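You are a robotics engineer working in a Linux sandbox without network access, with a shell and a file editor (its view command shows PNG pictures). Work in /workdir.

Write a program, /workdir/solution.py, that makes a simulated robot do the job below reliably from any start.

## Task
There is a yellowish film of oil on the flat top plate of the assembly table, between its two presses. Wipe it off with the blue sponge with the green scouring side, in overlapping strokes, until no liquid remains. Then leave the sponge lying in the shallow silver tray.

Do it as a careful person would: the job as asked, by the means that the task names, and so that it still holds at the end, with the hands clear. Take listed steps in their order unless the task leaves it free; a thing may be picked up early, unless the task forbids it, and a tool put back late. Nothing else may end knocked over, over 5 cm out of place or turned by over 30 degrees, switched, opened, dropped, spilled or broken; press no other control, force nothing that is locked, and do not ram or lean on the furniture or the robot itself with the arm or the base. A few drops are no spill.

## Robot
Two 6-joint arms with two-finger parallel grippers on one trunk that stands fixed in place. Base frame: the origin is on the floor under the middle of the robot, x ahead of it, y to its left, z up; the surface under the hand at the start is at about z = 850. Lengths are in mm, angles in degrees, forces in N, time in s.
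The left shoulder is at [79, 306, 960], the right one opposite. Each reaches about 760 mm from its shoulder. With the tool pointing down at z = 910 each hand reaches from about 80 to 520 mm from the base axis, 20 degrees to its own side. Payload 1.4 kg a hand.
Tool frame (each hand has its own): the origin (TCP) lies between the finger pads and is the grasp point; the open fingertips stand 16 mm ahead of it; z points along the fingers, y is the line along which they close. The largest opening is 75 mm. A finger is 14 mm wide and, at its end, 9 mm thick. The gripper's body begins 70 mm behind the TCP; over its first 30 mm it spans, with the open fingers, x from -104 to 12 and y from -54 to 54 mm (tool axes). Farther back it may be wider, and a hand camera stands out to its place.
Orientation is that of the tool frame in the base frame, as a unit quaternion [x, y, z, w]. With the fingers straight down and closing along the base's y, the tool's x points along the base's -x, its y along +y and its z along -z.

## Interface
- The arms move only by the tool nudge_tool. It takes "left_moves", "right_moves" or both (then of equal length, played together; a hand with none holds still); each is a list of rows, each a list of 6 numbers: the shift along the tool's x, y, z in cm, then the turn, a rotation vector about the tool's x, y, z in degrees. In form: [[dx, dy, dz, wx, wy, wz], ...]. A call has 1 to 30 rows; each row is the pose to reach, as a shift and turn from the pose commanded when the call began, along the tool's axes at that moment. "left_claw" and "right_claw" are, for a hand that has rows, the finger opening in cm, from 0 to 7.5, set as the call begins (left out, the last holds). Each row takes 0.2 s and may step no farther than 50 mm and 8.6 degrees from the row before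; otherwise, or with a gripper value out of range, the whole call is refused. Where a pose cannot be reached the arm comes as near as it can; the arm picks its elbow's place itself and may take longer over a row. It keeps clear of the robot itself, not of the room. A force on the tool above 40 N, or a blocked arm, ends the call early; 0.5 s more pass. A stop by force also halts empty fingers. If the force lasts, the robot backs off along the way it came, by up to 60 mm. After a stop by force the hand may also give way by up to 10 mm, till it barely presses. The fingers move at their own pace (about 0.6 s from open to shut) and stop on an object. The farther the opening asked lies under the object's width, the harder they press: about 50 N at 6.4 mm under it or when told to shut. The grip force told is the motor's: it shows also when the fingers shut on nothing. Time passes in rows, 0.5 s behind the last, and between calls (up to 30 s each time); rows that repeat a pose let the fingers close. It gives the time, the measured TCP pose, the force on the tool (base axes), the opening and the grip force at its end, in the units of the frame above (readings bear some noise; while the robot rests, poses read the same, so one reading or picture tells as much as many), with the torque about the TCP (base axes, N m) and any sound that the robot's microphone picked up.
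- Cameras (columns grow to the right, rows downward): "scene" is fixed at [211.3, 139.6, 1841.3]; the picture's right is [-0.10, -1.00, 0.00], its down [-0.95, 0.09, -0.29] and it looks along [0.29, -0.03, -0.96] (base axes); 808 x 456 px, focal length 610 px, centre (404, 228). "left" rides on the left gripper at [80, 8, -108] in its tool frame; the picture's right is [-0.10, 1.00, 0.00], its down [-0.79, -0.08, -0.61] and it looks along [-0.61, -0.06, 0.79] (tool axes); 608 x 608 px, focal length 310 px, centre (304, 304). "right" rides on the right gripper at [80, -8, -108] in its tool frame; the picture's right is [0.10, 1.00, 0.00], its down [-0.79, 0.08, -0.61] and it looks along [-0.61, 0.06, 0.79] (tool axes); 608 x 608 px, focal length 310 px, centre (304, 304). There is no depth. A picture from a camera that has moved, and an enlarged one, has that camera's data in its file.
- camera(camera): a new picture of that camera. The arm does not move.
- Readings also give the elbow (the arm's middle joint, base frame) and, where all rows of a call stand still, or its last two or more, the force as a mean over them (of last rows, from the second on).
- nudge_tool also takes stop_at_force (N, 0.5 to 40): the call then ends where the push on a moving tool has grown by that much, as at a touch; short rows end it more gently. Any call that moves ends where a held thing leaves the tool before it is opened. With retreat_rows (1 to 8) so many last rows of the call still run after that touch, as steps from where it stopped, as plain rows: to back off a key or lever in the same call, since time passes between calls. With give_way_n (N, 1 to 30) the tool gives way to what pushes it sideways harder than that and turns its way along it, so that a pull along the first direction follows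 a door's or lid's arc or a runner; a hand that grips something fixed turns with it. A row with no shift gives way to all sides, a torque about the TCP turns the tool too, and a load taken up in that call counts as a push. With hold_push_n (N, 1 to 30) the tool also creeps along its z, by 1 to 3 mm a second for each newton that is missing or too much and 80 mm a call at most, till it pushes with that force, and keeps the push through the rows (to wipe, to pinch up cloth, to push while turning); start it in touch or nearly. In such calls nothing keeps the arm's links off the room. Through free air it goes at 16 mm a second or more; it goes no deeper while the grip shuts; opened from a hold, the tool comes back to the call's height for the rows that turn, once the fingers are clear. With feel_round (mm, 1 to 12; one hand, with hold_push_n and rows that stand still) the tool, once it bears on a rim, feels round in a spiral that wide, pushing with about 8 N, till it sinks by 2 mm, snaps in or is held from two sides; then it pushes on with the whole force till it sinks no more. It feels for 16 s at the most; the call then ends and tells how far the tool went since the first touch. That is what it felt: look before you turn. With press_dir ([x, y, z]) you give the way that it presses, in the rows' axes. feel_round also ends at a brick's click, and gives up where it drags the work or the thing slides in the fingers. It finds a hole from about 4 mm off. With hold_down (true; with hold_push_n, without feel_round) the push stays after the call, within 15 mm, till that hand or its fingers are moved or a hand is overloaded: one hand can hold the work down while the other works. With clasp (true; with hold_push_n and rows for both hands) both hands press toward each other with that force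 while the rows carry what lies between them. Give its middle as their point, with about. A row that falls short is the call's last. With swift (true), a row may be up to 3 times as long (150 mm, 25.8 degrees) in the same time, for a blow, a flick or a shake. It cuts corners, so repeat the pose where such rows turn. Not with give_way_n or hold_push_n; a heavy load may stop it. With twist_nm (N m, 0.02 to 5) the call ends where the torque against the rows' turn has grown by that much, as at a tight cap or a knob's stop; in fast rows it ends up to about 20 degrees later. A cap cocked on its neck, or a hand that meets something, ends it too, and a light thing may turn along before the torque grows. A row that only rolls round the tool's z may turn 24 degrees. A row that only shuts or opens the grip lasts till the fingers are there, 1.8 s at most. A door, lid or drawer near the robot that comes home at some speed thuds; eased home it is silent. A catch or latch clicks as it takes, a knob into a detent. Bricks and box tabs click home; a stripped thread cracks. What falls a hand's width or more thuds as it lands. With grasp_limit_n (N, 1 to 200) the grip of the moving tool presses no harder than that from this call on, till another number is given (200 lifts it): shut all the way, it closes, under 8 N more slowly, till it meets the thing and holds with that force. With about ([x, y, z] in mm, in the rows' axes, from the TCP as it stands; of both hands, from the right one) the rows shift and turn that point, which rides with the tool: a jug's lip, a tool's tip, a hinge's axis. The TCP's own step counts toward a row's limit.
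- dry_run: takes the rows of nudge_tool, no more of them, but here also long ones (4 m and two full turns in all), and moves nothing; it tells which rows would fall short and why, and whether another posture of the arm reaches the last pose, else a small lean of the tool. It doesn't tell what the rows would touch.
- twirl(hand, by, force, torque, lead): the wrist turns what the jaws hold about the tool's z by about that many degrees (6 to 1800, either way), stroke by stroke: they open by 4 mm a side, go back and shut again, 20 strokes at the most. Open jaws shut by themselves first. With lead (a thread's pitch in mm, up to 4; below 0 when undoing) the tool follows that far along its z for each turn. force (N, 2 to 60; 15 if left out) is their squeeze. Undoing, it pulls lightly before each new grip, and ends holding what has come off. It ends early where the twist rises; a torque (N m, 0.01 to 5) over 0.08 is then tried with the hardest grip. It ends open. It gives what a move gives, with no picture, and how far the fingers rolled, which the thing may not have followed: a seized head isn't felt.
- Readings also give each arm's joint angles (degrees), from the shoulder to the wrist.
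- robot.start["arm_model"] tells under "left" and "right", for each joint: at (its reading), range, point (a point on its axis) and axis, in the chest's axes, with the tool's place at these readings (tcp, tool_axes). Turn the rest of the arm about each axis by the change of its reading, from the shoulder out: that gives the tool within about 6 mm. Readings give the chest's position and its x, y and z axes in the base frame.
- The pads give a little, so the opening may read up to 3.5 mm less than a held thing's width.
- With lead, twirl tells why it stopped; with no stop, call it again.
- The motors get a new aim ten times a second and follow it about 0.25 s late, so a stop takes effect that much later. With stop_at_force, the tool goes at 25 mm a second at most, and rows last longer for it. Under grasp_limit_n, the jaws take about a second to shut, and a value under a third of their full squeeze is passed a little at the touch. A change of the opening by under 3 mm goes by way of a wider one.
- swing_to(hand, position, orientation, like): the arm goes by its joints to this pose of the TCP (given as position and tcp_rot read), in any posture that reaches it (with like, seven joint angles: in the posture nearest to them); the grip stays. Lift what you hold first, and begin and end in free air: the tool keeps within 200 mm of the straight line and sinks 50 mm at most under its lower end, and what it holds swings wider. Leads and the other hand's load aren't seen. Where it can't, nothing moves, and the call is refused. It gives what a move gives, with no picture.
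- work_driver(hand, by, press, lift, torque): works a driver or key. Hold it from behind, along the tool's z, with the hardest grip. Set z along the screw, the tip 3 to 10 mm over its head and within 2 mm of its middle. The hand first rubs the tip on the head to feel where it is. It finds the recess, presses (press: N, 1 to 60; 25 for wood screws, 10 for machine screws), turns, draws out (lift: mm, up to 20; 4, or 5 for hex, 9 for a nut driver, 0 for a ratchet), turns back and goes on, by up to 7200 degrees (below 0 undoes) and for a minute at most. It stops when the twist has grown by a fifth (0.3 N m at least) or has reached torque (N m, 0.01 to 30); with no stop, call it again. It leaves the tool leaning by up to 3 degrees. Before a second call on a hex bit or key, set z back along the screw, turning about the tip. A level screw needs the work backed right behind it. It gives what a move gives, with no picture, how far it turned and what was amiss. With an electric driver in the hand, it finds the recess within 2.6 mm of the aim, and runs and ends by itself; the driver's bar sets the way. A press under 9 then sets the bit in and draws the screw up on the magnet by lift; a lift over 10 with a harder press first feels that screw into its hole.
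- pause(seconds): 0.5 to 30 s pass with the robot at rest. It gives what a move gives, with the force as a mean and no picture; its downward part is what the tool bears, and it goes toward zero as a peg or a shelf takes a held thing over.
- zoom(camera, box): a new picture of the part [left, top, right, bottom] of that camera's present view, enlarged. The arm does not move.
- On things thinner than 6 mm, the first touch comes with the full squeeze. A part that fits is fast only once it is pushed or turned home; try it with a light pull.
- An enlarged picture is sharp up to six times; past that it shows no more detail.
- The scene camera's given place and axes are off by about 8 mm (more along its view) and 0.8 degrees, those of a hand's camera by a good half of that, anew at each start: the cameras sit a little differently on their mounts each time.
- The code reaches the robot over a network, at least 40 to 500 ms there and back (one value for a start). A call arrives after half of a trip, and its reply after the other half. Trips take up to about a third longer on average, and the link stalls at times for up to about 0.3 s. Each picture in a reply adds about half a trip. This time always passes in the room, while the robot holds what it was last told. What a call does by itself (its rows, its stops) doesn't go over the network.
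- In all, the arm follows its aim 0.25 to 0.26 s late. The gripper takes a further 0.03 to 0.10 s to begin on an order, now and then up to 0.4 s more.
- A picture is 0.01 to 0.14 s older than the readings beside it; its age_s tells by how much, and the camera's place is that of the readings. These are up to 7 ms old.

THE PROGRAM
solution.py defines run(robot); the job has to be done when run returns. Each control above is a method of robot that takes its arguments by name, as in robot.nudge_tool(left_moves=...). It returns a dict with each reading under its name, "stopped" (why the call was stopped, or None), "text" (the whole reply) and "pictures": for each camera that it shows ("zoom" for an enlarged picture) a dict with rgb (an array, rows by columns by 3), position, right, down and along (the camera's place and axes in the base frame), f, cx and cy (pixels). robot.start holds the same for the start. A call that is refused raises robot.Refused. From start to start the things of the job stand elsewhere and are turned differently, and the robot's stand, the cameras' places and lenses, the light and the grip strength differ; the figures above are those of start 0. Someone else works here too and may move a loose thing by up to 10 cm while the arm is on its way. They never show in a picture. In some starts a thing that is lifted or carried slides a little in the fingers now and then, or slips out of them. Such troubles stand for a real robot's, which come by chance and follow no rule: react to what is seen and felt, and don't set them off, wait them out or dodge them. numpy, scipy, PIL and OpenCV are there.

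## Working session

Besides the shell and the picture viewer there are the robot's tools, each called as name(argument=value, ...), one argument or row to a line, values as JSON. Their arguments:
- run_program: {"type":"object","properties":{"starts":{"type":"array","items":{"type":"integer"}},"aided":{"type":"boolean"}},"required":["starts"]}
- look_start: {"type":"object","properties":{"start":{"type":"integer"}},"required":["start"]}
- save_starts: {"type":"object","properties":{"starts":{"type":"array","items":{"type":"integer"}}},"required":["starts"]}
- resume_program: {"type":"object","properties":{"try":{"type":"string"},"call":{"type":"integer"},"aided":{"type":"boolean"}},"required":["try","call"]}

Start 0 reads:
time_s: 0.0
left_position: [378.3, 406.0, 886.6]
left_tcp_rot: [0.006, 1.0, -0.005, 0.001]
left_force: [-0.5, -0.4, -0.2]
left_moment: [-0.03, -0.04, -0.02]
left_opening: 74.5
left_grip_force: 0.1
left_joint angles: [-16.5, 26.0, 0.0, 94.0, 60.1, 89.4, -17.2]
left_elbow: [190.8, 339.2, 1198.3]
right_position: [486.0, -189.1, 881.2]
right_tcp_rot: [-0.007, 1.0, 0.007, 0.012]
right_force: [-1.7, 0.2, -0.1]
right_moment: [-0.03, -0.06, 0.02]
right_opening: 75.1
right_grip_force: 0.1
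right_joint angles: [13.2, 50.8, 0.0, 54.0, 73.7, 89.5, 12.4]
right_elbow: [279.1, -247.0, 1127.3]
chest position: [0.1, -0.0, 960.1]
chest axes: [[1.0, 0.0, 0.0], [0.0, 1.0, 0.0], [0.0, 0.0, 1.0]]
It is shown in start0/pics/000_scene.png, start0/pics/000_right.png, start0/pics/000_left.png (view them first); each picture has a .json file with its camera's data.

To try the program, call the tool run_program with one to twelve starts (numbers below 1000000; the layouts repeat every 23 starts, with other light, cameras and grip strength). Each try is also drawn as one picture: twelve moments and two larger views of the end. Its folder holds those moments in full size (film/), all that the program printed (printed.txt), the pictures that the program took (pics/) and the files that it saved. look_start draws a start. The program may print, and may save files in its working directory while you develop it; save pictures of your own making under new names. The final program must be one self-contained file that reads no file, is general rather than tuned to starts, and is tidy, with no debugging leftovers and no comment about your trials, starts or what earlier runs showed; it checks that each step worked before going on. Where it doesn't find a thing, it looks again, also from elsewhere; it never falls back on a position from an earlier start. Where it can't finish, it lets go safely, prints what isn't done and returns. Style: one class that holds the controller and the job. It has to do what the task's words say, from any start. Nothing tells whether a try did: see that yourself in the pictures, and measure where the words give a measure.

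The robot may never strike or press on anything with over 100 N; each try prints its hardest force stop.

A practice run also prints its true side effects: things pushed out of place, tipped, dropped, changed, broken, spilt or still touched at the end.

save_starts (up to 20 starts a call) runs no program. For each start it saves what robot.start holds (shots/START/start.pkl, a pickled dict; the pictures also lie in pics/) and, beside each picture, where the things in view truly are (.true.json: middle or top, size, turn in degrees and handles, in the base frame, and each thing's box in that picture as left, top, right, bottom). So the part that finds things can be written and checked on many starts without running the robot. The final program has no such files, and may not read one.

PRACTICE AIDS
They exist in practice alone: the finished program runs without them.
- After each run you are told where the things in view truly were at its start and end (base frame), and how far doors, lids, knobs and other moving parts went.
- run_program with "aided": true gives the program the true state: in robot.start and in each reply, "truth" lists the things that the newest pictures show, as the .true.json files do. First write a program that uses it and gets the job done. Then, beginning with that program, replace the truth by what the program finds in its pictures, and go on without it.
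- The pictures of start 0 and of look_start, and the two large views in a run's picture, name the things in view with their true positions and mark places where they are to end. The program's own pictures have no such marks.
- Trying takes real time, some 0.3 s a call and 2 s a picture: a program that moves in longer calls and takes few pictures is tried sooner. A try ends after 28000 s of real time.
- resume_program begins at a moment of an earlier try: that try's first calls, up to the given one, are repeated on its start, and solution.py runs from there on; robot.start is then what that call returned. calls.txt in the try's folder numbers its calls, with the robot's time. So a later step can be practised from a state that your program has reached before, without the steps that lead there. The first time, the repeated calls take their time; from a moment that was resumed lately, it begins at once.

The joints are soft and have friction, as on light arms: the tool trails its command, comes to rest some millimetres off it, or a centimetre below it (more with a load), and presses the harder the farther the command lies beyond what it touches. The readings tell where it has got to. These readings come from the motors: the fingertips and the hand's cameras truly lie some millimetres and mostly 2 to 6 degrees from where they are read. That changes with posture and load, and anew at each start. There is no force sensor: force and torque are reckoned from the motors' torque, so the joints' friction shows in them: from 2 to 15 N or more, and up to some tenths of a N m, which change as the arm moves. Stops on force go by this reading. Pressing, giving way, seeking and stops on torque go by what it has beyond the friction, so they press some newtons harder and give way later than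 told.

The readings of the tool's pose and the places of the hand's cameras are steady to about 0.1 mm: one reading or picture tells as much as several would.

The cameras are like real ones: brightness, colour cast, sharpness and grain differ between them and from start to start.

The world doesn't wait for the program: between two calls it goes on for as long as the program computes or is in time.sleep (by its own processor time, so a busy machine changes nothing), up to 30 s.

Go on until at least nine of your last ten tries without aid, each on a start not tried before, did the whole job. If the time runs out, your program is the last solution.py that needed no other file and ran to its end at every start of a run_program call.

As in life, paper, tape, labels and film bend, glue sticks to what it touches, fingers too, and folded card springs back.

```bash
cd /workdir; ls -laR . | head -50; cat start0/pics/*.json; nproc; free -g; python3 -c "import cv2, numpy, scipy, PIL; print(cv2.__version__, numpy.__version__, scipy.__version__, PIL.__version__)"
```

```text
.:
total 16
drwxr-xr-x  4 agent agent 4096 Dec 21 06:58 .
drwxr-xr-x 22 root  root  4096 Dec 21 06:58 ..
drwxr-xr-x  2 agent agent 4096 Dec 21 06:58 pics
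drwxr-xr-x  3 agent agent 4096 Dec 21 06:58 start0

./pics:
total 8
drwxr-xr-x 2 agent agent 4096 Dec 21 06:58 .
drwxr-xr-x 4 agent agent 4096 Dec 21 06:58 ..

./start0:
total 12
drwxr-xr-x 3 agent agent 4096 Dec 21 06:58 .
drwxr-xr-x 4 agent agent 4096 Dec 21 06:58 ..
drwxr-xr-x 2 agent agent 4096 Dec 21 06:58 pics

./start0/pics:
total 1352
drwxr-xr-x 2 agent agent   4096 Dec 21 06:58 .
drwxr-xr-x 3 agent agent   4096 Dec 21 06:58 ..
-rw-r--r-- 1 agent agent    197 Jan  1  1970 000_left.json
-rw-r--r-- 1 agent agent 428153 Jan  1  1970 000_left.png
-rw-r--r-- 1 agent agent    194 Jan  1  1970 000_right.json
-rw-r--r-- 1 agent agent 420087 Jan  1  1970 000_right.png
-rw-r--r-- 1 agent agent    197 Jan  1  1970 000_scene.json
-rw-r--r-- 1 agent agent 511765 Jan  1  1970 000_scene.png
{"position": [298.1, 415.5, 995.2], "right": [0.1072, 0.9942, -0.0112], "down": [0.7856, -0.0778, 0.6138], "along": [0.6093, -0.0747, -0.7894], "f": 309.7, "cx": 304.0, "cy": 304.0, "age_s": 0.035}{"position": [403.5, -199.6, 986.6], "right": [-0.1138, 0.9934, 0.0101], "down": [0.7706, 0.0818, 0.632], "along": [0.627, 0.0797, -0.7749], "f": 309.7, "cx": 304.0, "cy": 304.0, "age_s": 0.036}{"position": [211.3, 139.6, 1841.3], "right": [-0.0981, -0.9952, 0.0], "down": [-0.9515, 0.0938, -0.2928], "along": [0.2914, -0.0287, -0.9562], "f": 610.1, "cx": 404.0, "cy": 228.0, "age_s": 0.053}2
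               total        used        free      shared  buff/cache   available
Mem:               3           0           3           0           0           3
Swap:              0           0           0
4.12.0 2.3.5 1.16.1 12.3.0
```

View /workdir/start0/pics/000_scene.png

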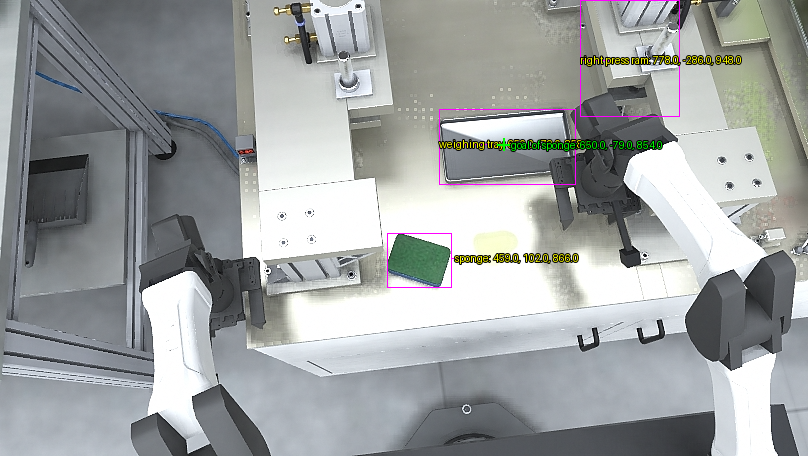

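View /workdir/start0/pics/000_right.png

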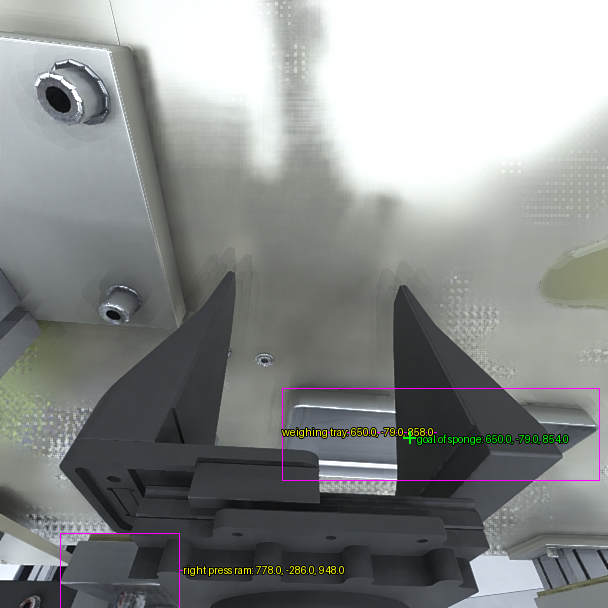

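View /workdir/start0/pics/000_left.png

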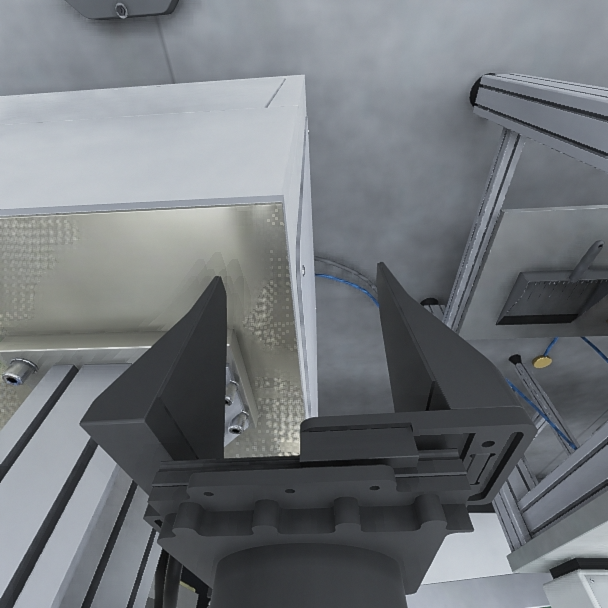

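save_starts(
  starts=[0,1,2,3,4,5,6,7,8,9,10,11],
)

```text
shots/0: start.pkl, pics/000_scene.true.json, pics/000_right.true.json, pics/000_left.true.json
shots/1: start.pkl, pics/000_scene.true.json, pics/000_right.true.json, pics/000_left.true.json
shots/2: start.pkl, pics/000_scene.true.json, pics/000_right.true.json, pics/000_left.true.json
shots/3: start.pkl, pics/000_scene.true.json, pics/000_right.true.json, pics/000_left.true.json
shots/4: start.pkl, pics/000_scene.true.json, pics/000_right.true.json, pics/000_left.true.json
shots/5: start.pkl, pics/000_scene.true.json, pics/000_right.true.json, pics/000_left.true.json
shots/6: start.pkl, pics/000_scene.true.json, pics/000_right.true.json, pics/000_left.true.json
shots/7: start.pkl, pics/000_scene.true.json, pics/000_right.true.json, pics/000_left.true.json
shots/8: start.pkl, pics/000_scene.true.json, pics/000_right.true.json, pics/000_left.true.json
shots/9: start.pkl, pics/000_scene.true.json, pics/000_right.true.json, pics/000_left.true.json
shots/10: start.pkl, pics/000_scene.true.json, pics/000_right.true.json, pics/000_left.true.json
shots/11: start.pkl, pics/000_scene.true.json, pics/000_right.true.json, pics/000_left.true.json
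```

```bash
cd /workdir; ls -R shots/0; for f in shots/0/pics/*.true.json; do echo $f; cat $f; echo; done; python3 -c "
import pickle
d=pickle.load(open('shots/0/start.pkl','rb'))
for k,v in d.items():
    if k=='pictures':
        for c,p in v.items(): print(c,{a:(b if a!='rgb' else b.shape) for a,b in p.items()})
    else: print(k,repr(v))
"
```

```text
shots/0:
pics
start.pkl

shots/0/pics:
000_left.json
000_left.png
000_left.true.json
000_right.json
000_right.png
000_right.true.json
000_scene.json
000_scene.png
000_scene.true.json
shots/0/pics/000_left.true.json
{"time_s": 0.0, "things": [{"name": "sponge", "centre": [459.0, 102.0, 866.0], "corners": [[505.0, 130.0, 879.0], [450.0, 155.0, 853.0], [413.0, 74.0, 853.0], [468.0, 49.0, 867.0]], "top_z": 882.0}, {"name": "weighing tray", "top": [650.0, -79.0, 854.0], "size": [224.0, 114.0], "yaw": 88.0}, {"name": "weighing tray", "centre": [650.0, -79.0, 858.0], "size": [230.0, 120.0, 16.0], "yaw": 88.0, "tilt": 0, "foot_top_z": [850.0, 866.0]}, {"name": "right press ram", "centre": [778.0, -286.0, 948.0], "moves": "slides", "axis": [0.0, 0.0, -1.0], "now": 0.0, "shut_open": [0.0, 50.0]}]}
shots/0/pics/000_right.true.json
{"time_s": 0.0, "things": [{"name": "sponge", "centre": [459.0, 102.0, 866.0], "corners": [[505.0, 130.0, 879.0], [450.0, 155.0, 853.0], [413.0, 74.0, 853.0], [468.0, 49.0, 867.0]], "top_z": 882.0}, {"name": "weighing tray", "top": [650.0, -79.0, 854.0], "size": [224.0, 114.0], "yaw": 88.0}, {"name": "weighing tray", "centre": [650.0, -79.0, 858.0], "size": [230.0, 120.0, 16.0], "yaw": 88.0, "tilt": 0, "foot_top_z": [850.0, 866.0], "box": [282, 388, 599, 480]}, {"name": "right press ram", "centre": [778.0, -286.0, 948.0], "moves": "slides", "axis": [0.0, 0.0, -1.0], "now": 0.0, "shut_open": [0.0, 50.0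], "box": [60, 533, 179, 608]}]}
shots/0/pics/000_scene.true.json
{"time_s": 0.0, "things": [{"name": "sponge", "centre": [459.0, 102.0, 866.0], "corners": [[505.0, 130.0, 879.0], [450.0, 155.0, 853.0], [413.0, 74.0, 853.0], [468.0, 49.0, 867.0]], "top_z": 882.0, "box": [387, 233, 451, 287]}, {"name": "weighing tray", "top": [650.0, -79.0, 854.0], "size": [224.0, 114.0], "yaw": 88.0}, {"name": "weighing tray", "centre": [650.0, -79.0, 858.0], "size": [230.0, 120.0, 16.0], "yaw": 88.0, "tilt": 0, "foot_top_z": [850.0, 866.0], "box": [439, 109, 575, 184]}, {"name": "right press ram", "centre": [778.0, -286.0, 948.0], "moves": "slides", "axis": [0.0, 0.0, -1.0], "now": 0.0, "shut_open": [0.0, 50.0], "box": [580, 0, 679, 116]}]}
stopped None
text 'time_s: 0.0\nleft_position: [378.3, 406.0, 886.6]\nleft_tcp_rot: [0.006, 1.0, -0.005, 0.001]\nleft_force: [-0.5, -0.4, -0.2]\nleft_moment: [-0.03, -0.04, -0.02]\nleft_opening: 74.5\nleft_grip_force: 0.1\nleft_joint angles: [-16.5, 26.0, 0.0, 94.0, 60.1, 89.4, -17.2]\nleft_elbow: [190.8, 339.2, 1198.3]\nright_position: [486.0, -189.1, 881.2]\nright_tcp_rot: [-0.007, 1.0, 0.007, 0.012]\nright_force: [-1.7, 0.2, -0.1]\nright_moment: [-0.03, -0.06, 0.02]\nright_opening: 75.1\nright_grip_force: 0.1\nright_joint angles: [13.2, 50.8, 0.0, 54.0, 73.7, 89.5, 12.4]\nright_elbow: [279.1, -247.0, 1127.3]\nchest position: [0.1, -0.0, 960.1]\nchest axes: [[1.0, 0.0, 0.0], [0.0, 1.0, 0.0], [0.0, 0.0, 1.0]]'
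time_s 0.0
left_position [378.3, 406.0, 886.6]
left_tcp_rot [0.006, 1.0, -0.005, 0.001]
left_force [-0.5, -0.4, -0.2]
left_moment [-0.03, -0.04, -0.02]
left_opening 74.5
left_grip_force 0.1
left_joint angles [-16.5, 26.0, 0.0, 94.0, 60.1, 89.4, -17.2]
left_elbow [190.8, 339.2, 1198.3]
right_position [486.0, -189.1, 881.2]
right_tcp_rot [-0.007, 1.0, 0.007, 0.012]
right_force [-1.7, 0.2, -0.1]
right_moment [-0.03, -0.06, 0.02]
right_opening 75.1
right_grip_force 0.1
right_joint angles [13.2, 50.8, 0.0, 54.0, 73.7, 89.5, 12.4]
right_elbow [279.1, -247.0, 1127.3]
chest position [0.1, -0.0, 960.1]
chest axes [[1.0, 0.0, 0.0], [0.0, 1.0, 0.0], [0.0, 0.0, 1.0]]
scene {'position': array([ 211.3,  139.6, 1841.3]), 'right': array([-0.0981, -0.9952,  0.    ]), 'down': array([-0.9515,  0.0938, -0.2928]), 'along': array([ 0.2914, -0.0287, -0.9562]), 'f': 610.1, 'cx': 404.0, 'cy': 228.0, 'age_s': 0.053, 'rgb': (456, 808, 3)}
right {'position': array([ 403.5, -199.6,  986.6]), 'right': array([-0.1138,  0.9934,  0.0101]), 'down': array([0.7706, 0.0818, 0.632 ]), 'along': array([ 0.627 ,  0.0797, -0.7749]), 'f': 309.7, 'cx': 304.0, 'cy': 304.0, 'age_s': 0.036, 'rgb': (608, 608, 3)}
left {'position': array([298.1, 415.5, 995.2]), 'right': array([ 0.1072,  0.9942, -0.0112]), 'down': array([ 0.7856, -0.0778,  0.6138]), 'along': array([ 0.6093, -0.0747, -0.7894]), 'f': 309.7, 'cx': 304.0, 'cy': 304.0, 'age_s': 0.035, 'rgb': (608, 608, 3)}
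arm_model {'left': {'at': [-16.49, 25.97, 0.0, 93.99, 60.14, 89.42, -17.15], 'range': [[-148.0, 173.0], [-88.0, 118.0], [0.0, 0.0], [2.0, 175.0], [-88.0, 88.0], [2.0, 178.0], [-118.0, 118.0]], 'point': [[60.0, 300.0, -40.9], [79.2, 305.6, 0.0], [79.2, 305.6, 0.0], [190.1, 338.5, 237.3], [422.3, 407.2, 167.0], [460.1, 418.4, 92.9], [422.2, 406.8, 57.7]], 'axis': [[0.0, 0.0, -1.0], [-0.2838, 0.9589, 0.0], [0.0, 0.0, 0.0], [-0.2838, 0.9589, 0.0], [-0.2838, 0.9589, 0.0], [0.9589, 0.2838, -0.0018], [-0.0011, 0.0102, 0.9999]], 'slides': [False, False, False, False, False, False, False], 'tcp': [378.4, 406.0, -73.4], 'tool_axes': [[-0.9999, 0.0116, -0.0012], [0.0116, 0.9999, -0.0101], [0.0011, -0.0102, -0.9999]]}, 'right': {'at': [13.18, 50.77, 0.0, 54.0, 73.69, 89.53, 12.36], 'range': [[-148.0, 173.0], [-88.0, 118.0], [0.0, 0.0], [2.0, 175.0], [-88.0, 88.0], [2.0, 178.0], [-118.0, 118.0]], 'point': [[60.0, -300.0, -40.9], [79.5, -295.4, 0.0], [79.5, -295.4, 0.0], [278.6, -248.8, 167.0], [524.1, -191.3, 162.5], [564.5, -181.8, 89.6], [526.9, -190.3, 53.3]], 'axis': [[0.0, 0.0, 1.0], [-0.2281, 0.9736, 0.0], [0.0, 0.0, 0.0], [-0.2281, 0.9736, 0.0], [-0.2281, 0.9736, 0.0], [-0.9733, -0.228, -0.0269], [0.0244, 0.0141, -0.9996]], 'slides': [False, False, False, False, False, False, False], 'tcp': [486.1, -189.1, -78.8], 'tool_axes': [[-0.9996, -0.0143, -0.0246], [-0.0146, 0.9998, 0.0137], [0.0244, 0.0141, -0.9996]]}}
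```

save_starts(
  starts=[12,13,14,15,16,17,18,19,20,21,22,23,24,25,26,27,28,29,30,31],
)

```text
shots/12: start.pkl, pics/000_scene.true.json, pics/000_right.true.json, pics/000_left.true.json
shots/13: start.pkl, pics/000_scene.true.json, pics/000_right.true.json, pics/000_left.true.json
shots/14: start.pkl, pics/000_scene.true.json, pics/000_right.true.json, pics/000_left.true.json
shots/15: start.pkl, pics/000_scene.true.json, pics/000_right.true.json, pics/000_left.true.json
shots/16: start.pkl, pics/000_scene.true.json, pics/000_right.true.json, pics/000_left.true.json
shots/17: start.pkl, pics/000_scene.true.json, pics/000_right.true.json, pics/000_left.true.json
shots/18: start.pkl, pics/000_scene.true.json, pics/000_right.true.json, pics/000_left.true.json
shots/19: start.pkl, pics/000_scene.true.json, pics/000_right.true.json, pics/000_left.true.json
shots/20: start.pkl, pics/000_scene.true.json, pics/000_right.true.json, pics/000_left.true.json
shots/21: start.pkl, pics/000_scene.true.json, pics/000_right.true.json, pics/000_left.true.json
shots/22: start.pkl, pics/000_scene.true.json, pics/000_right.true.json, pics/000_left.true.json
shots/23: start.pkl, pics/000_scene.true.json, pics/000_right.true.json, pics/000_left.true.json
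shots/24: start.pkl, pics/000_scene.true.json, pics/000_right.true.json, pics/000_left.true.json
shots/25: start.pkl, pics/000_scene.true.json, pics/000_right.true.json, pics/000_left.true.json
shots/26: start.pkl, pics/000_scene.true.json, pics/000_right.true.json, pics/000_left.true.json
shots/27: start.pkl, pics/000_scene.true.json, pics/000_right.true.json, pics/000_left.true.json
shots/28: start.pkl, pics/000_scene.true.json, pics/000_right.true.json, pics/000_left.true.json
shots/29: start.pkl, pics/000_scene.true.json, pics/000_right.true.json, pics/000_left.true.json
shots/30: start.pkl, pics/000_scene.true.json, pics/000_right.true.json, pics/000_left.true.json
shots/31: start.pkl, pics/000_scene.true.json, pics/000_right.true.json, pics/000_left.true.json
```

```bash
cd /workdir; mkdir -p dev; cat > dev/mont.py <<'E'
import sys, pickle, numpy as np
from PIL import Image, ImageDraw
def mont(ims, cols, labels=None):
    h=max(i.shape[0] for i in ims); w=max(i.shape[1] for i in ims)
    rows=(len(ims)+cols-1)//cols
    M=Image.new('RGB',(w*cols,h*rows))
    d=ImageDraw.Draw(M)
    for k,i in enumerate(ims):
        M.paste(Image.fromarray(i),((k%cols)*w,(k//cols)*h))
        if labels: d.text(((k%cols)*w+4,(k//cols)*h+4),str(labels[k]),fill=(255,0,0))
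    return M
if __name__=='__main__':
    cam=sys.argv[1]; out=sys.argv[2]; ss=[int(a) for a in sys.argv[3:]]
    ims=[pickle.load(open(f'shots/{s}/start.pkl','rb'))['pictures'][cam]['rgb'] for s in ss]
    mont(ims,2 if cam=='scene' else 3,ss).save(out)
E
python3 dev/mont.py scene dev/a.png 0 1 2 3 4 5; python3 dev/mont.py scene dev/b.png 6 7 8 9 10 11
python3 - <<'E'
import json,pickle
for s in range(32):
    t=json.load(open(f'shots/{s}/pics/000_scene.true.json'))['things']
    d=pickle.load(open(f'shots/{s}/start.pkl','rb'))
    print(s,[ (x['name'],x.get('centre'),x.get('yaw'),x.get('size')) for x in t if 'centre' in x], d['left_position'],d['right_position'], d['pictures']['scene']['position'], d['chest position'])
E
```

```text
0 [('sponge', [459.0, 102.0, 866.0], None, None), ('weighing tray', [650.0, -79.0, 858.0], 88.0, [230.0, 120.0, 16.0]), ('right press ram', [778.0, -286.0, 948.0], None, None)] [378.3, 406.0, 886.6] [486.0, -189.1, 881.2] [ 211.3  139.6 1841.3] [0.1, -0.0, 960.1]
1 [('sponge', [454.0, 110.0, 866.0], None, None), ('weighing tray', [658.0, -46.0, 858.0], -131.0, [230.0, 120.0, 16.0]), ('right press ram', [728.0, -286.0, 948.0], None, None), ('left press ram', [745.0, 180.0, 950.0], None, None)] [376.2, 407.6, 886.0] [485.0, -193.2, 880.4] [ 295.4 -154.1 1836.6] [-0.1, 0.1, 959.9]
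2 [('sponge', [502.0, -33.0, 866.0], None, None), ('weighing tray', [768.0, -217.0, 858.0], 97.0, [230.0, 120.0, 16.0]), ('right press ram', [778.0, -436.0, 948.0], None, None)] [395.9, 299.5, 886.8] [397.6, -302.8, 884.5] [ 327.9 -153.5 1891.4] [-0.1, -0.0, 960.0]
3 [('sponge', [495.0, 147.0, 866.0], None, None), ('left closing rod', [648.0, -567.0, 981.0], None, None), ('weighing tray', [597.0, -77.0, 858.0], 89.0, [230.0, 120.0, 16.0])] [294.1, 376.1, 885.0] [294.0, -377.0, 884.7] [ 121.1  103.6 1808.7] [-0.0, -0.1, 959.9]
4 [('sponge', [466.0, 108.0, 866.0], None, None), ('weighing tray', [666.0, -73.0, 858.0], -86.0, [230.0, 120.0, 16.0]), ('right press ram', [728.0, -286.0, 948.0], None, None), ('left press ram', [745.0, 180.0, 950.0], None, None)] [382.6, 411.5, 889.1] [483.0, -186.7, 881.9] [ 211.1   24.  1860.4] [0.1, 0.1, 959.9]
5 [('sponge', [442.0, -15.0, 866.0], None, None), ('weighing tray', [716.0, -63.0, 858.0], 8.0, [230.0, 120.0, 16.0]), ('right press ram', [728.0, -386.0, 948.0], None, None)] [307.9, 302.6, 885.9] [389.2, -223.5, 885.7] [ 166.8 -152.9 2149. ] [-0.0, -0.0, 960.1]
6 [('sponge', [514.0, 64.0, 866.0], None, None), ('weighing tray', [716.0, -147.0, 858.0], -87.0, [230.0, 120.0, 16.0]), ('right press ram', [778.0, -336.0, 948.0], None, None)] [377.6, 409.1, 886.4] [389.0, -223.3, 885.7] [ 482.4 -114.2 1901. ] [-0.1, 0.2, 960.1]
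7 [('sponge', [437.0, 88.0, 866.0], None, None), ('weighing tray', [651.0, -141.0, 858.0], -86.0, [230.0, 120.0, 16.0])] [306.0, 300.2, 885.0] [306.6, -300.0, 884.4] [ 167.8  170.5 1791. ] [-0.2, 0.0, 960.0]
8 [('sponge', [457.0, 3.0, 866.0], None, None), ('weighing tray', [726.0, -138.0, 858.0], -64.0, [230.0, 120.0, 16.0]), ('right press ram', [728.0, -386.0, 948.0], None, None)] [305.8, 301.9, 885.9] [389.5, -223.4, 885.9] [ 161.4  -85.5 1845. ] [0.0, 0.1, 960.2]
9 [('sponge', [350.0, 110.0, 866.0], None, None), ('weighing tray', [624.0, -132.0, 858.0], 97.0, [230.0, 120.0, 16.0]), ('right press ram', [728.0, -286.0, 948.0], None, None)] [329.2, 394.3, 973.5] [487.6, -187.7, 882.0] [ 321.    40.6 1910.1] [-0.0, -0.0, 959.9]
10 [('sponge', [543.0, 105.0, 866.0], None, None), ('weighing tray', [701.0, -157.0, 858.0], -128.0, [230.0, 120.0, 16.0])] [306.1, 299.5, 883.9] [303.5, -300.3, 884.1] [ 355.8  292.8 1805.4] [0.0, 0.0, 960.2]
11 [('sponge', [588.0, 31.0, 866.0], None, None)] [394.2, 299.0, 888.2] [307.4, -298.1, 884.3] [ 507.4  265.3 1848.1] [0.2, 0.0, 960.1]
12 [('sponge', [566.0, 61.0, 866.0], None, None), ('weighing tray', [676.0, -123.0, 858.0], 37.0, [230.0, 120.0, 16.0]), ('right press ram', [778.0, -286.0, 948.0], None, None)] [378.0, 408.8, 886.4] [485.0, -191.7, 879.9] [ 243.6    6.3 1874.5] [-0.1, 0.1, 960.1]
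13 [('sponge', [341.0, 118.0, 866.0], None, None), ('weighing tray', [675.0, -93.0, 858.0], -122.0, [230.0, 120.0, 16.0]), ('right press ram', [728.0, -286.0, 948.0], None, None)] [316.4, 381.7, 981.7] [486.9, -189.4, 881.8] [ 116.8  -21.6 1876.3] [-0.1, 0.0, 960.1]
14 [('sponge', [513.0, 140.0, 866.0], None, None), ('weighing tray', [721.0, 137.0, 858.0], 9.0, [230.0, 120.0, 16.0])] [305.5, 302.2, 885.5] [307.3, -300.4, 884.9] [ 247.2  -14.1 1811. ] [0.1, -0.0, 960.0]
15 [('sponge', [536.0, 57.0, 866.0], None, None), ('weighing tray', [696.0, 27.0, 858.0], -105.0, [230.0, 120.0, 16.0]), ('right press ram', [778.0, -336.0, 948.0], None, None)] [377.9, 408.4, 886.6] [388.7, -221.6, 885.4] [ 459.9  -87.6 1809.2] [0.1, -0.0, 960.0]
16 [('sponge', [467.0, 151.0, 866.0], None, None), ('left closing rod', [648.0, -567.0, 981.0], None, None)] [290.0, 375.0, 886.1] [293.7, -377.7, 884.6] [ 637.9  241.8 1880.2] [0.0, -0.0, 960.1]
17 [('sponge', [501.0, 54.0, 866.0], None, None), ('right press ram', [778.0, -336.0, 948.0], None, None), ('weighing tray', [701.0, 45.0, 858.0], 147.0, [230.0, 120.0, 16.0])] [378.6, 408.9, 887.5] [390.5, -223.8, 886.1] [ 265.1   16.7 1786.7] [0.1, 0.1, 960.2]
18 [('sponge', [559.0, 23.0, 866.0], None, None)] [307.0, 299.9, 884.0] [303.0, -299.9, 884.1] [ 177.8  135.1 2156.1] [-0.1, 0.1, 960.2]
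19 [('sponge', [457.0, 100.0, 866.0], None, None), ('weighing tray', [654.0, -48.0, 858.0], -47.0, [230.0, 120.0, 16.0]), ('right press ram', [778.0, -286.0, 948.0], None, None)] [378.4, 408.4, 884.2] [484.4, -188.6, 880.5] [ 319.6   91.1 1864.4] [0.1, -0.0, 960.0]
20 [('sponge', [452.0, 182.0, 866.0], None, None), ('left closing rod', [598.0, -517.0, 981.0], None, None)] [234.9, 460.8, 1033.9] [294.0, -376.6, 884.4] [ 109.8  -84.1 2234.4] [-0.0, 0.1, 960.0]
21 [('sponge', [465.0, 70.0, 866.0], None, None), ('weighing tray', [759.0, -167.0, 858.0], -59.0, [230.0, 120.0, 16.0]), ('right press ram', [778.0, -336.0, 948.0], None, None)] [374.8, 407.8, 889.1] [389.6, -223.6, 885.7] [ 437.3  256.8 1934.1] [-0.0, -0.1, 960.1]
22 [('sponge', [494.0, 132.0, 866.0], None, None)] [307.2, 299.1, 885.4] [306.8, -301.5, 884.7] [ 211.4  128.8 1775.9] [0.1, -0.0, 960.0]
23 [('sponge', [459.0, 102.0, 866.0], None, None), ('weighing tray', [650.0, -79.0, 858.0], 88.0, [230.0, 120.0, 16.0]), ('right press ram', [778.0, -286.0, 948.0], None, None)] [377.4, 407.6, 886.9] [485.7, -189.5, 874.8] [ 554.5 -228.4 1805.2] [-0.0, 0.0, 959.9]
24 [('sponge', [454.0, 110.0, 866.0], None, None), ('weighing tray', [658.0, -46.0, 858.0], -131.0, [230.0, 120.0, 16.0]), ('right press ram', [728.0, -286.0, 948.0], None, None), ('left press ram', [745.0, 180.0, 950.0], None, None)] [377.8, 408.6, 885.7] [484.9, -192.8, 876.9] [ 424.9   13.4 1890.6] [0.1, 0.0, 959.8]
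25 [('sponge', [502.0, -33.0, 866.0], None, None), ('weighing tray', [768.0, -217.0, 858.0], 97.0, [230.0, 120.0, 16.0]), ('right press ram', [778.0, -436.0, 948.0], None, None)] [396.1, 297.9, 886.6] [397.5, -302.6, 884.3] [ 297.4  -26.2 1893.8] [-0.1, 0.2, 959.9]
26 [('sponge', [495.0, 147.0, 866.0], None, None), ('weighing tray', [597.0, -77.0, 858.0], 89.0, [230.0, 120.0, 16.0])] [293.7, 375.9, 885.0] [294.2, -377.2, 884.4] [ 356.8   88.4 1867.5] [-0.0, -0.1, 959.9]
27 [('sponge', [466.0, 108.0, 866.0], None, None), ('weighing tray', [666.0, -73.0, 858.0], -86.0, [230.0, 120.0, 16.0]), ('right press ram', [728.0, -286.0, 948.0], None, None), ('left press ram', [745.0, 180.0, 950.0], None, None)] [376.3, 411.0, 884.8] [484.7, -186.0, 878.9] [ 227.7  184.8 1866.1] [0.0, -0.1, 960.1]
28 [('sponge', [442.0, -15.0, 866.0], None, None), ('weighing tray', [716.0, -63.0, 858.0], 8.0, [230.0, 120.0, 16.0]), ('right press ram', [728.0, -386.0, 948.0], None, None)] [307.5, 297.4, 886.4] [389.0, -223.5, 885.5] [ 477.8  128.5 1856.8] [-0.0, -0.0, 960.1]
29 [('sponge', [514.0, 64.0, 866.0], None, None), ('weighing tray', [716.0, -147.0, 858.0], -87.0, [230.0, 120.0, 16.0]), ('right press ram', [778.0, -336.0, 948.0], None, None)] [377.8, 409.4, 886.2] [389.2, -223.7, 885.7] [ 477.6  -65.3 1910. ] [-0.0, 0.0, 959.9]
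30 [('sponge', [437.0, 88.0, 866.0], None, None), ('weighing tray', [651.0, -141.0, 858.0], -86.0, [230.0, 120.0, 16.0])] [306.3, 300.3, 884.7] [307.3, -300.1, 884.4] [ 151.5  156.6 1787.4] [-0.1, 0.0, 960.0]
31 [('sponge', [457.0, 3.0, 866.0], None, None), ('weighing tray', [726.0, -138.0, 858.0], -64.0, [230.0, 120.0, 16.0]), ('right press ram', [728.0, -386.0, 948.0], None, None)] [305.6, 300.2, 886.2] [389.7, -223.1, 885.9] [ 168.9  -87.6 1847.2] [0.1, 0.3, 959.9]
```

View /workdir/dev/a.png

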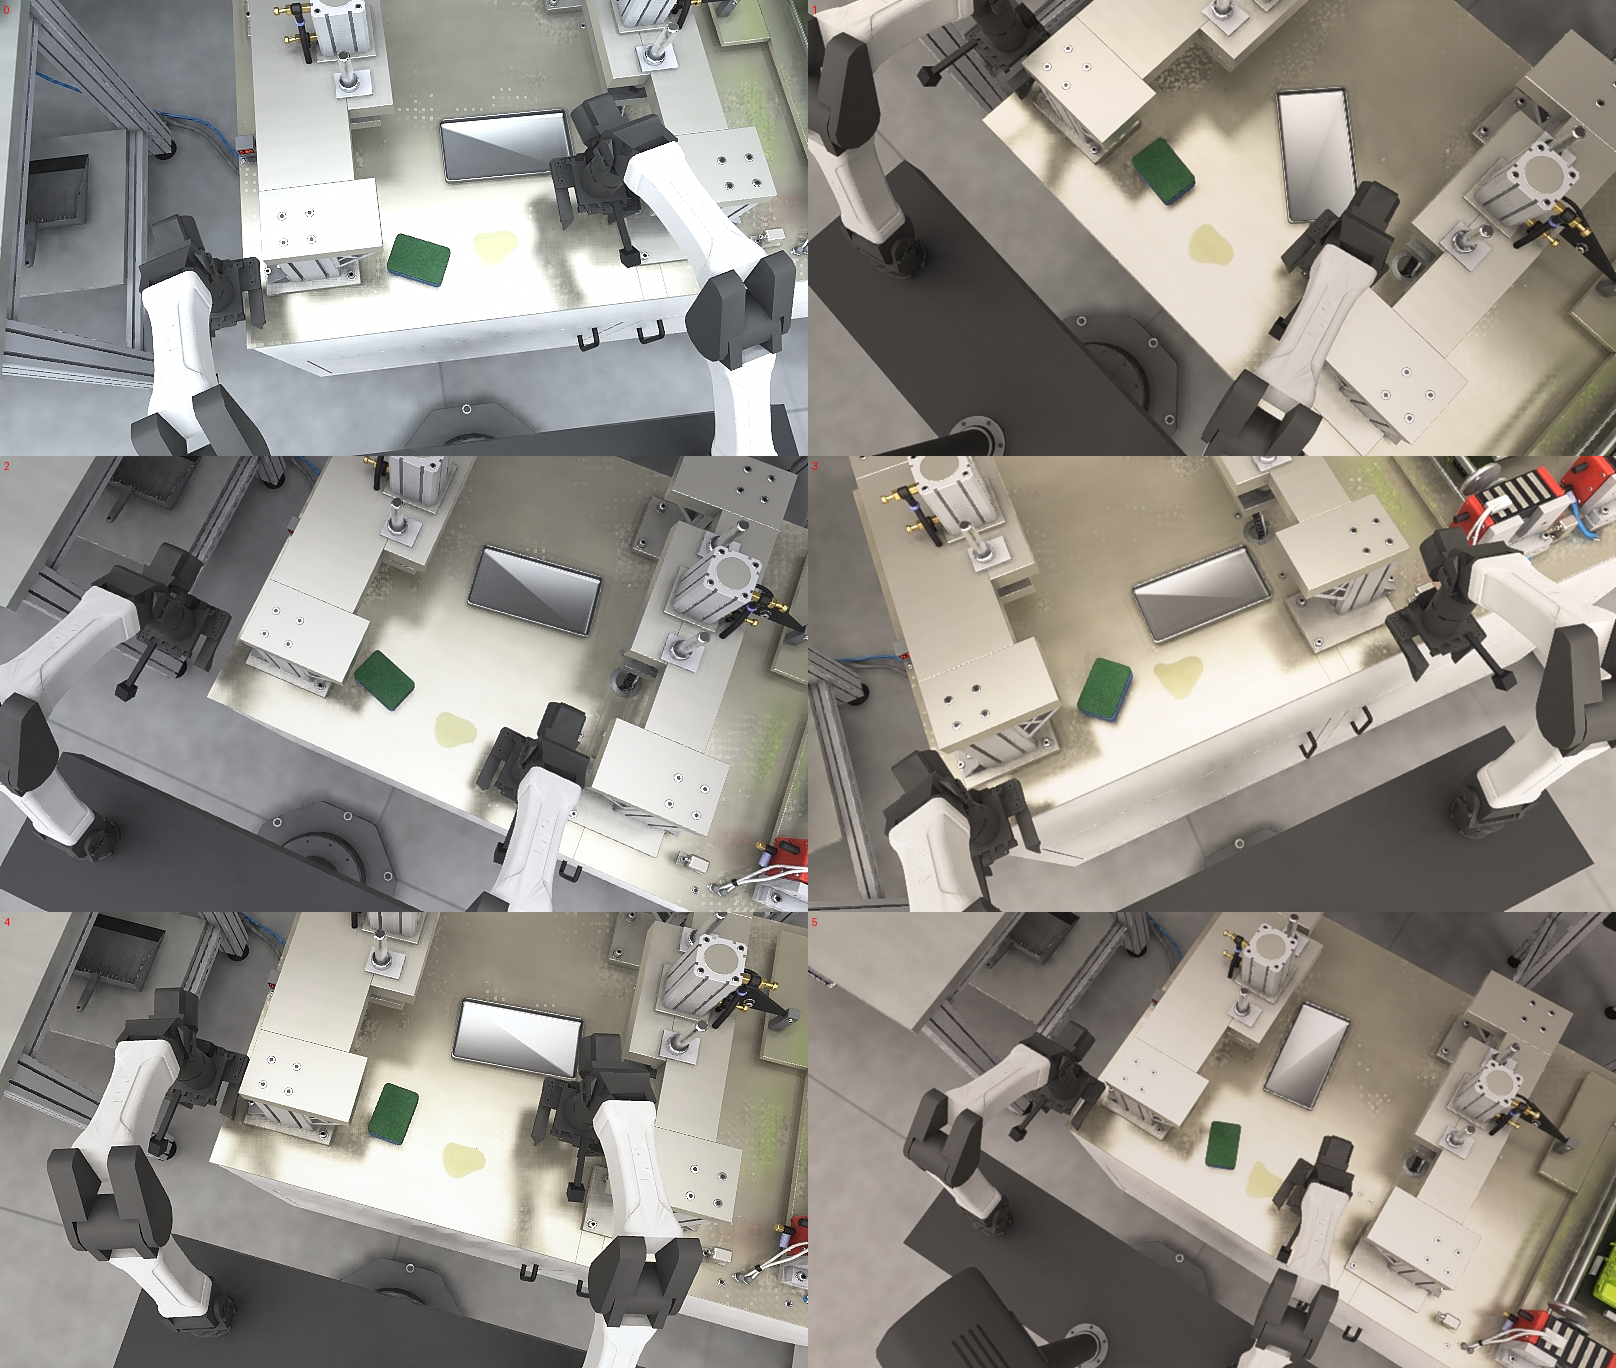

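View /workdir/dev/b.png

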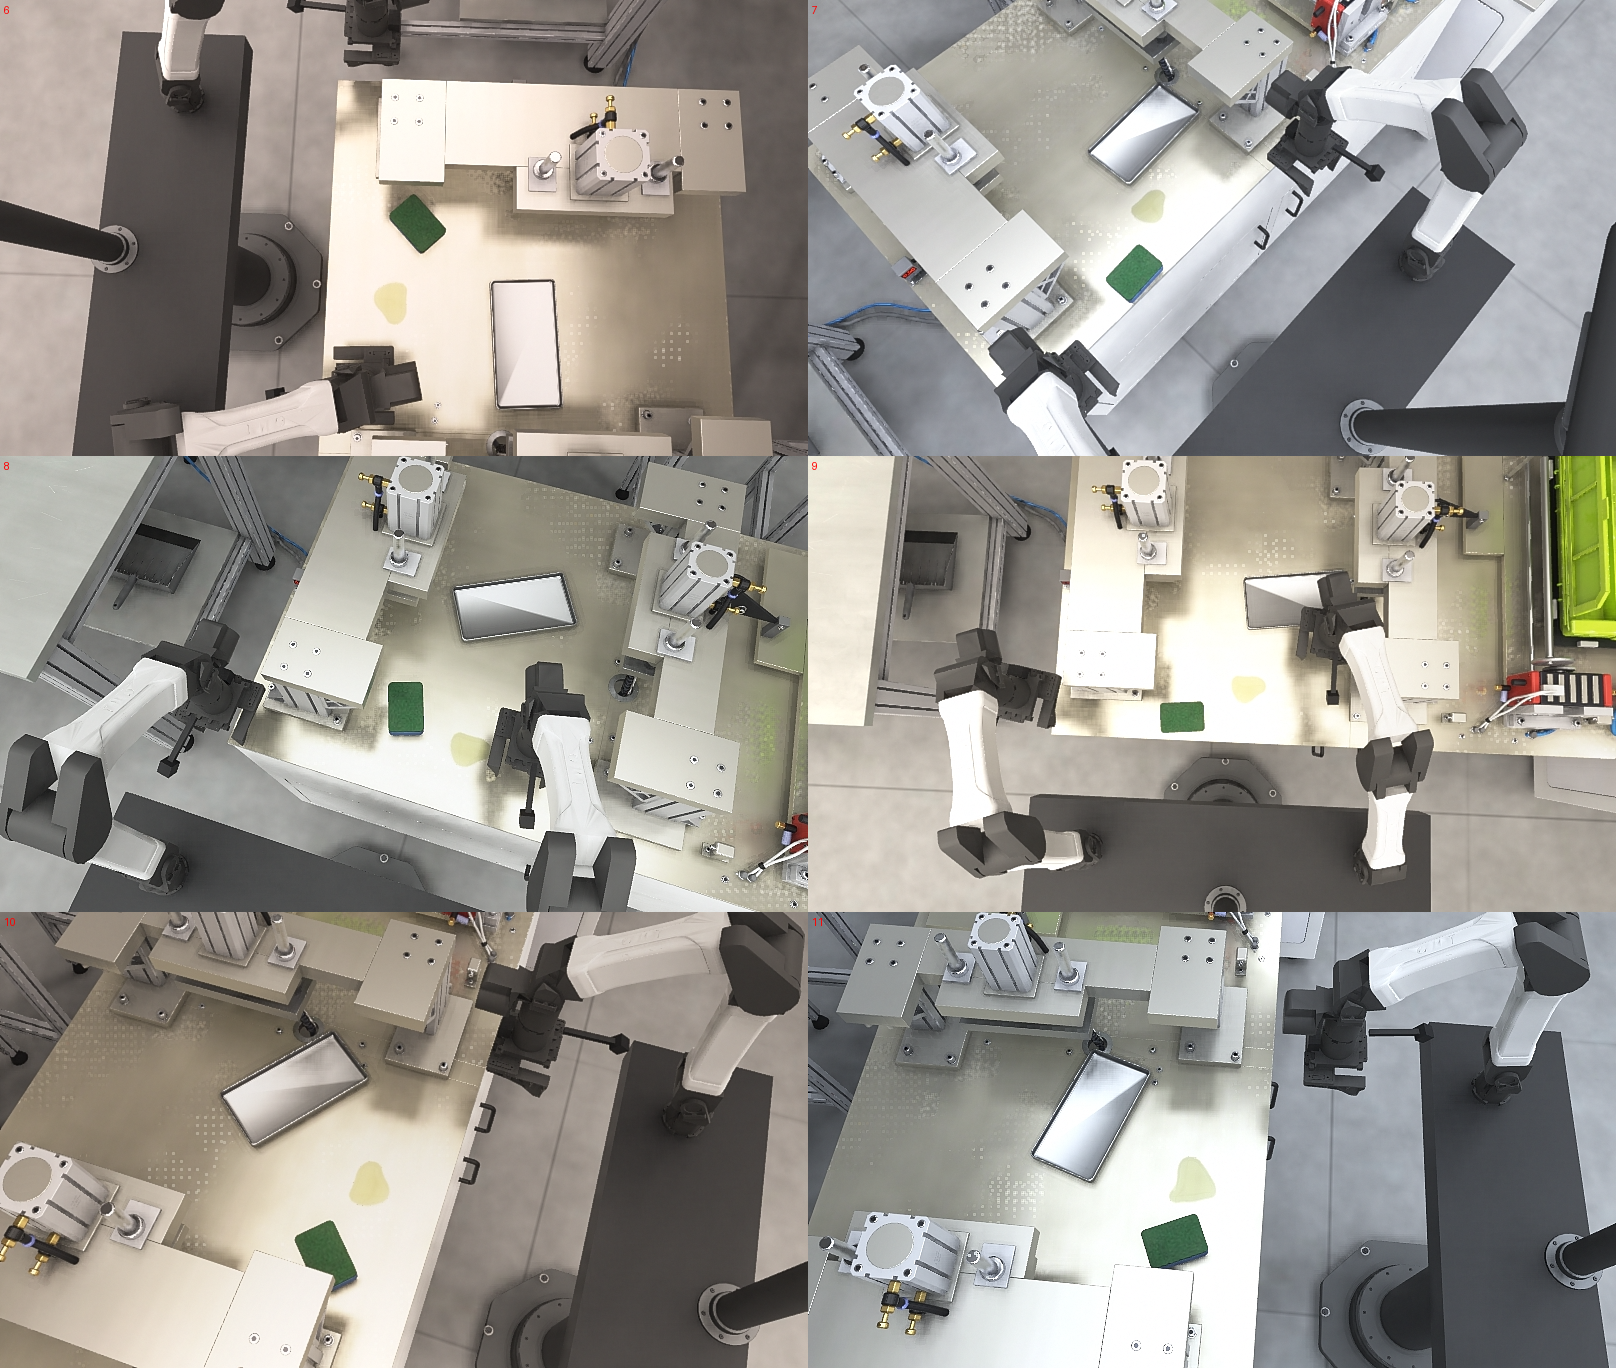

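```bash
cd /workdir; cat > dev/geo.py <<'E'
import numpy as np, cv2, pickle, json
def proj(p,P):
    d=np.asarray(P,float)-p['position']
    z=d@p['along']
    return np.stack([p['cx']+p['f']*(d@p['right'])/z,p['cy']+p['f']*(d@p['down'])/z],-1)
def back(p,uv,z):
    uv=np.asarray(uv,float)
    r=p['along']+((uv[...,0:1]-p['cx'])*p['right']+(uv[...,1:2]-p['cy'])*p['down'])/p['f']
    return p['position']+r*((z-p['position'][2])/r[...,2:3])
def ortho(p,z,x0=250,x1=950,y0=-550,y1=400,res=1.5):
    xs=np.arange(x1,x0,-res); ys=np.arange(y1,y0,-res)
    X,Y=np.meshgrid(xs,ys,indexing='ij')
    uv=proj(p,np.stack([X,Y,np.full_like(X,z)],-1)).astype(np.float32)
    return cv2.remap(p['rgb'],uv[...,0]-.5,uv[...,1]-.5,cv2.INTER_LINEAR)
def load(s):
    return pickle.load(open(f'/workdir/shots/{s}/start.pkl','rb'))
def truth(s):
    return json.load(open(f'/workdir/shots/{s}/pics/000_scene.true.json'))['things']
E
cd dev; python3 - <<'E'
from geo import *; from mont import mont
for k,ss in enumerate([range(0,12),range(12,23)]):
    ims=[]
    for s in ss:
        o=ortho(load(s)['pictures']['scene'],850,res=1.8).copy()
        for x in range(300,950,100): cv2.line(o,(0,int((950-x)/1.8)),(8,int((950-x)/1.8)),(255,0,0)); cv2.putText(o,str(x),(8,int((950-x)/1.8)+4),0,.35,(255,0,0))
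        for y in range(-500,400,100): cv2.line(o,(int((400-y)/1.8),0),(int((400-y)/1.8),8),(255,0,0)); cv2.putText(o,str(y),(int((400-y)/1.8)-10,20),0,.35,(255,0,0))
        ims.append(o)
    mont(ims,3,list(ss)).save(f'o{k}.png')
E
```

```text
(no output)
```

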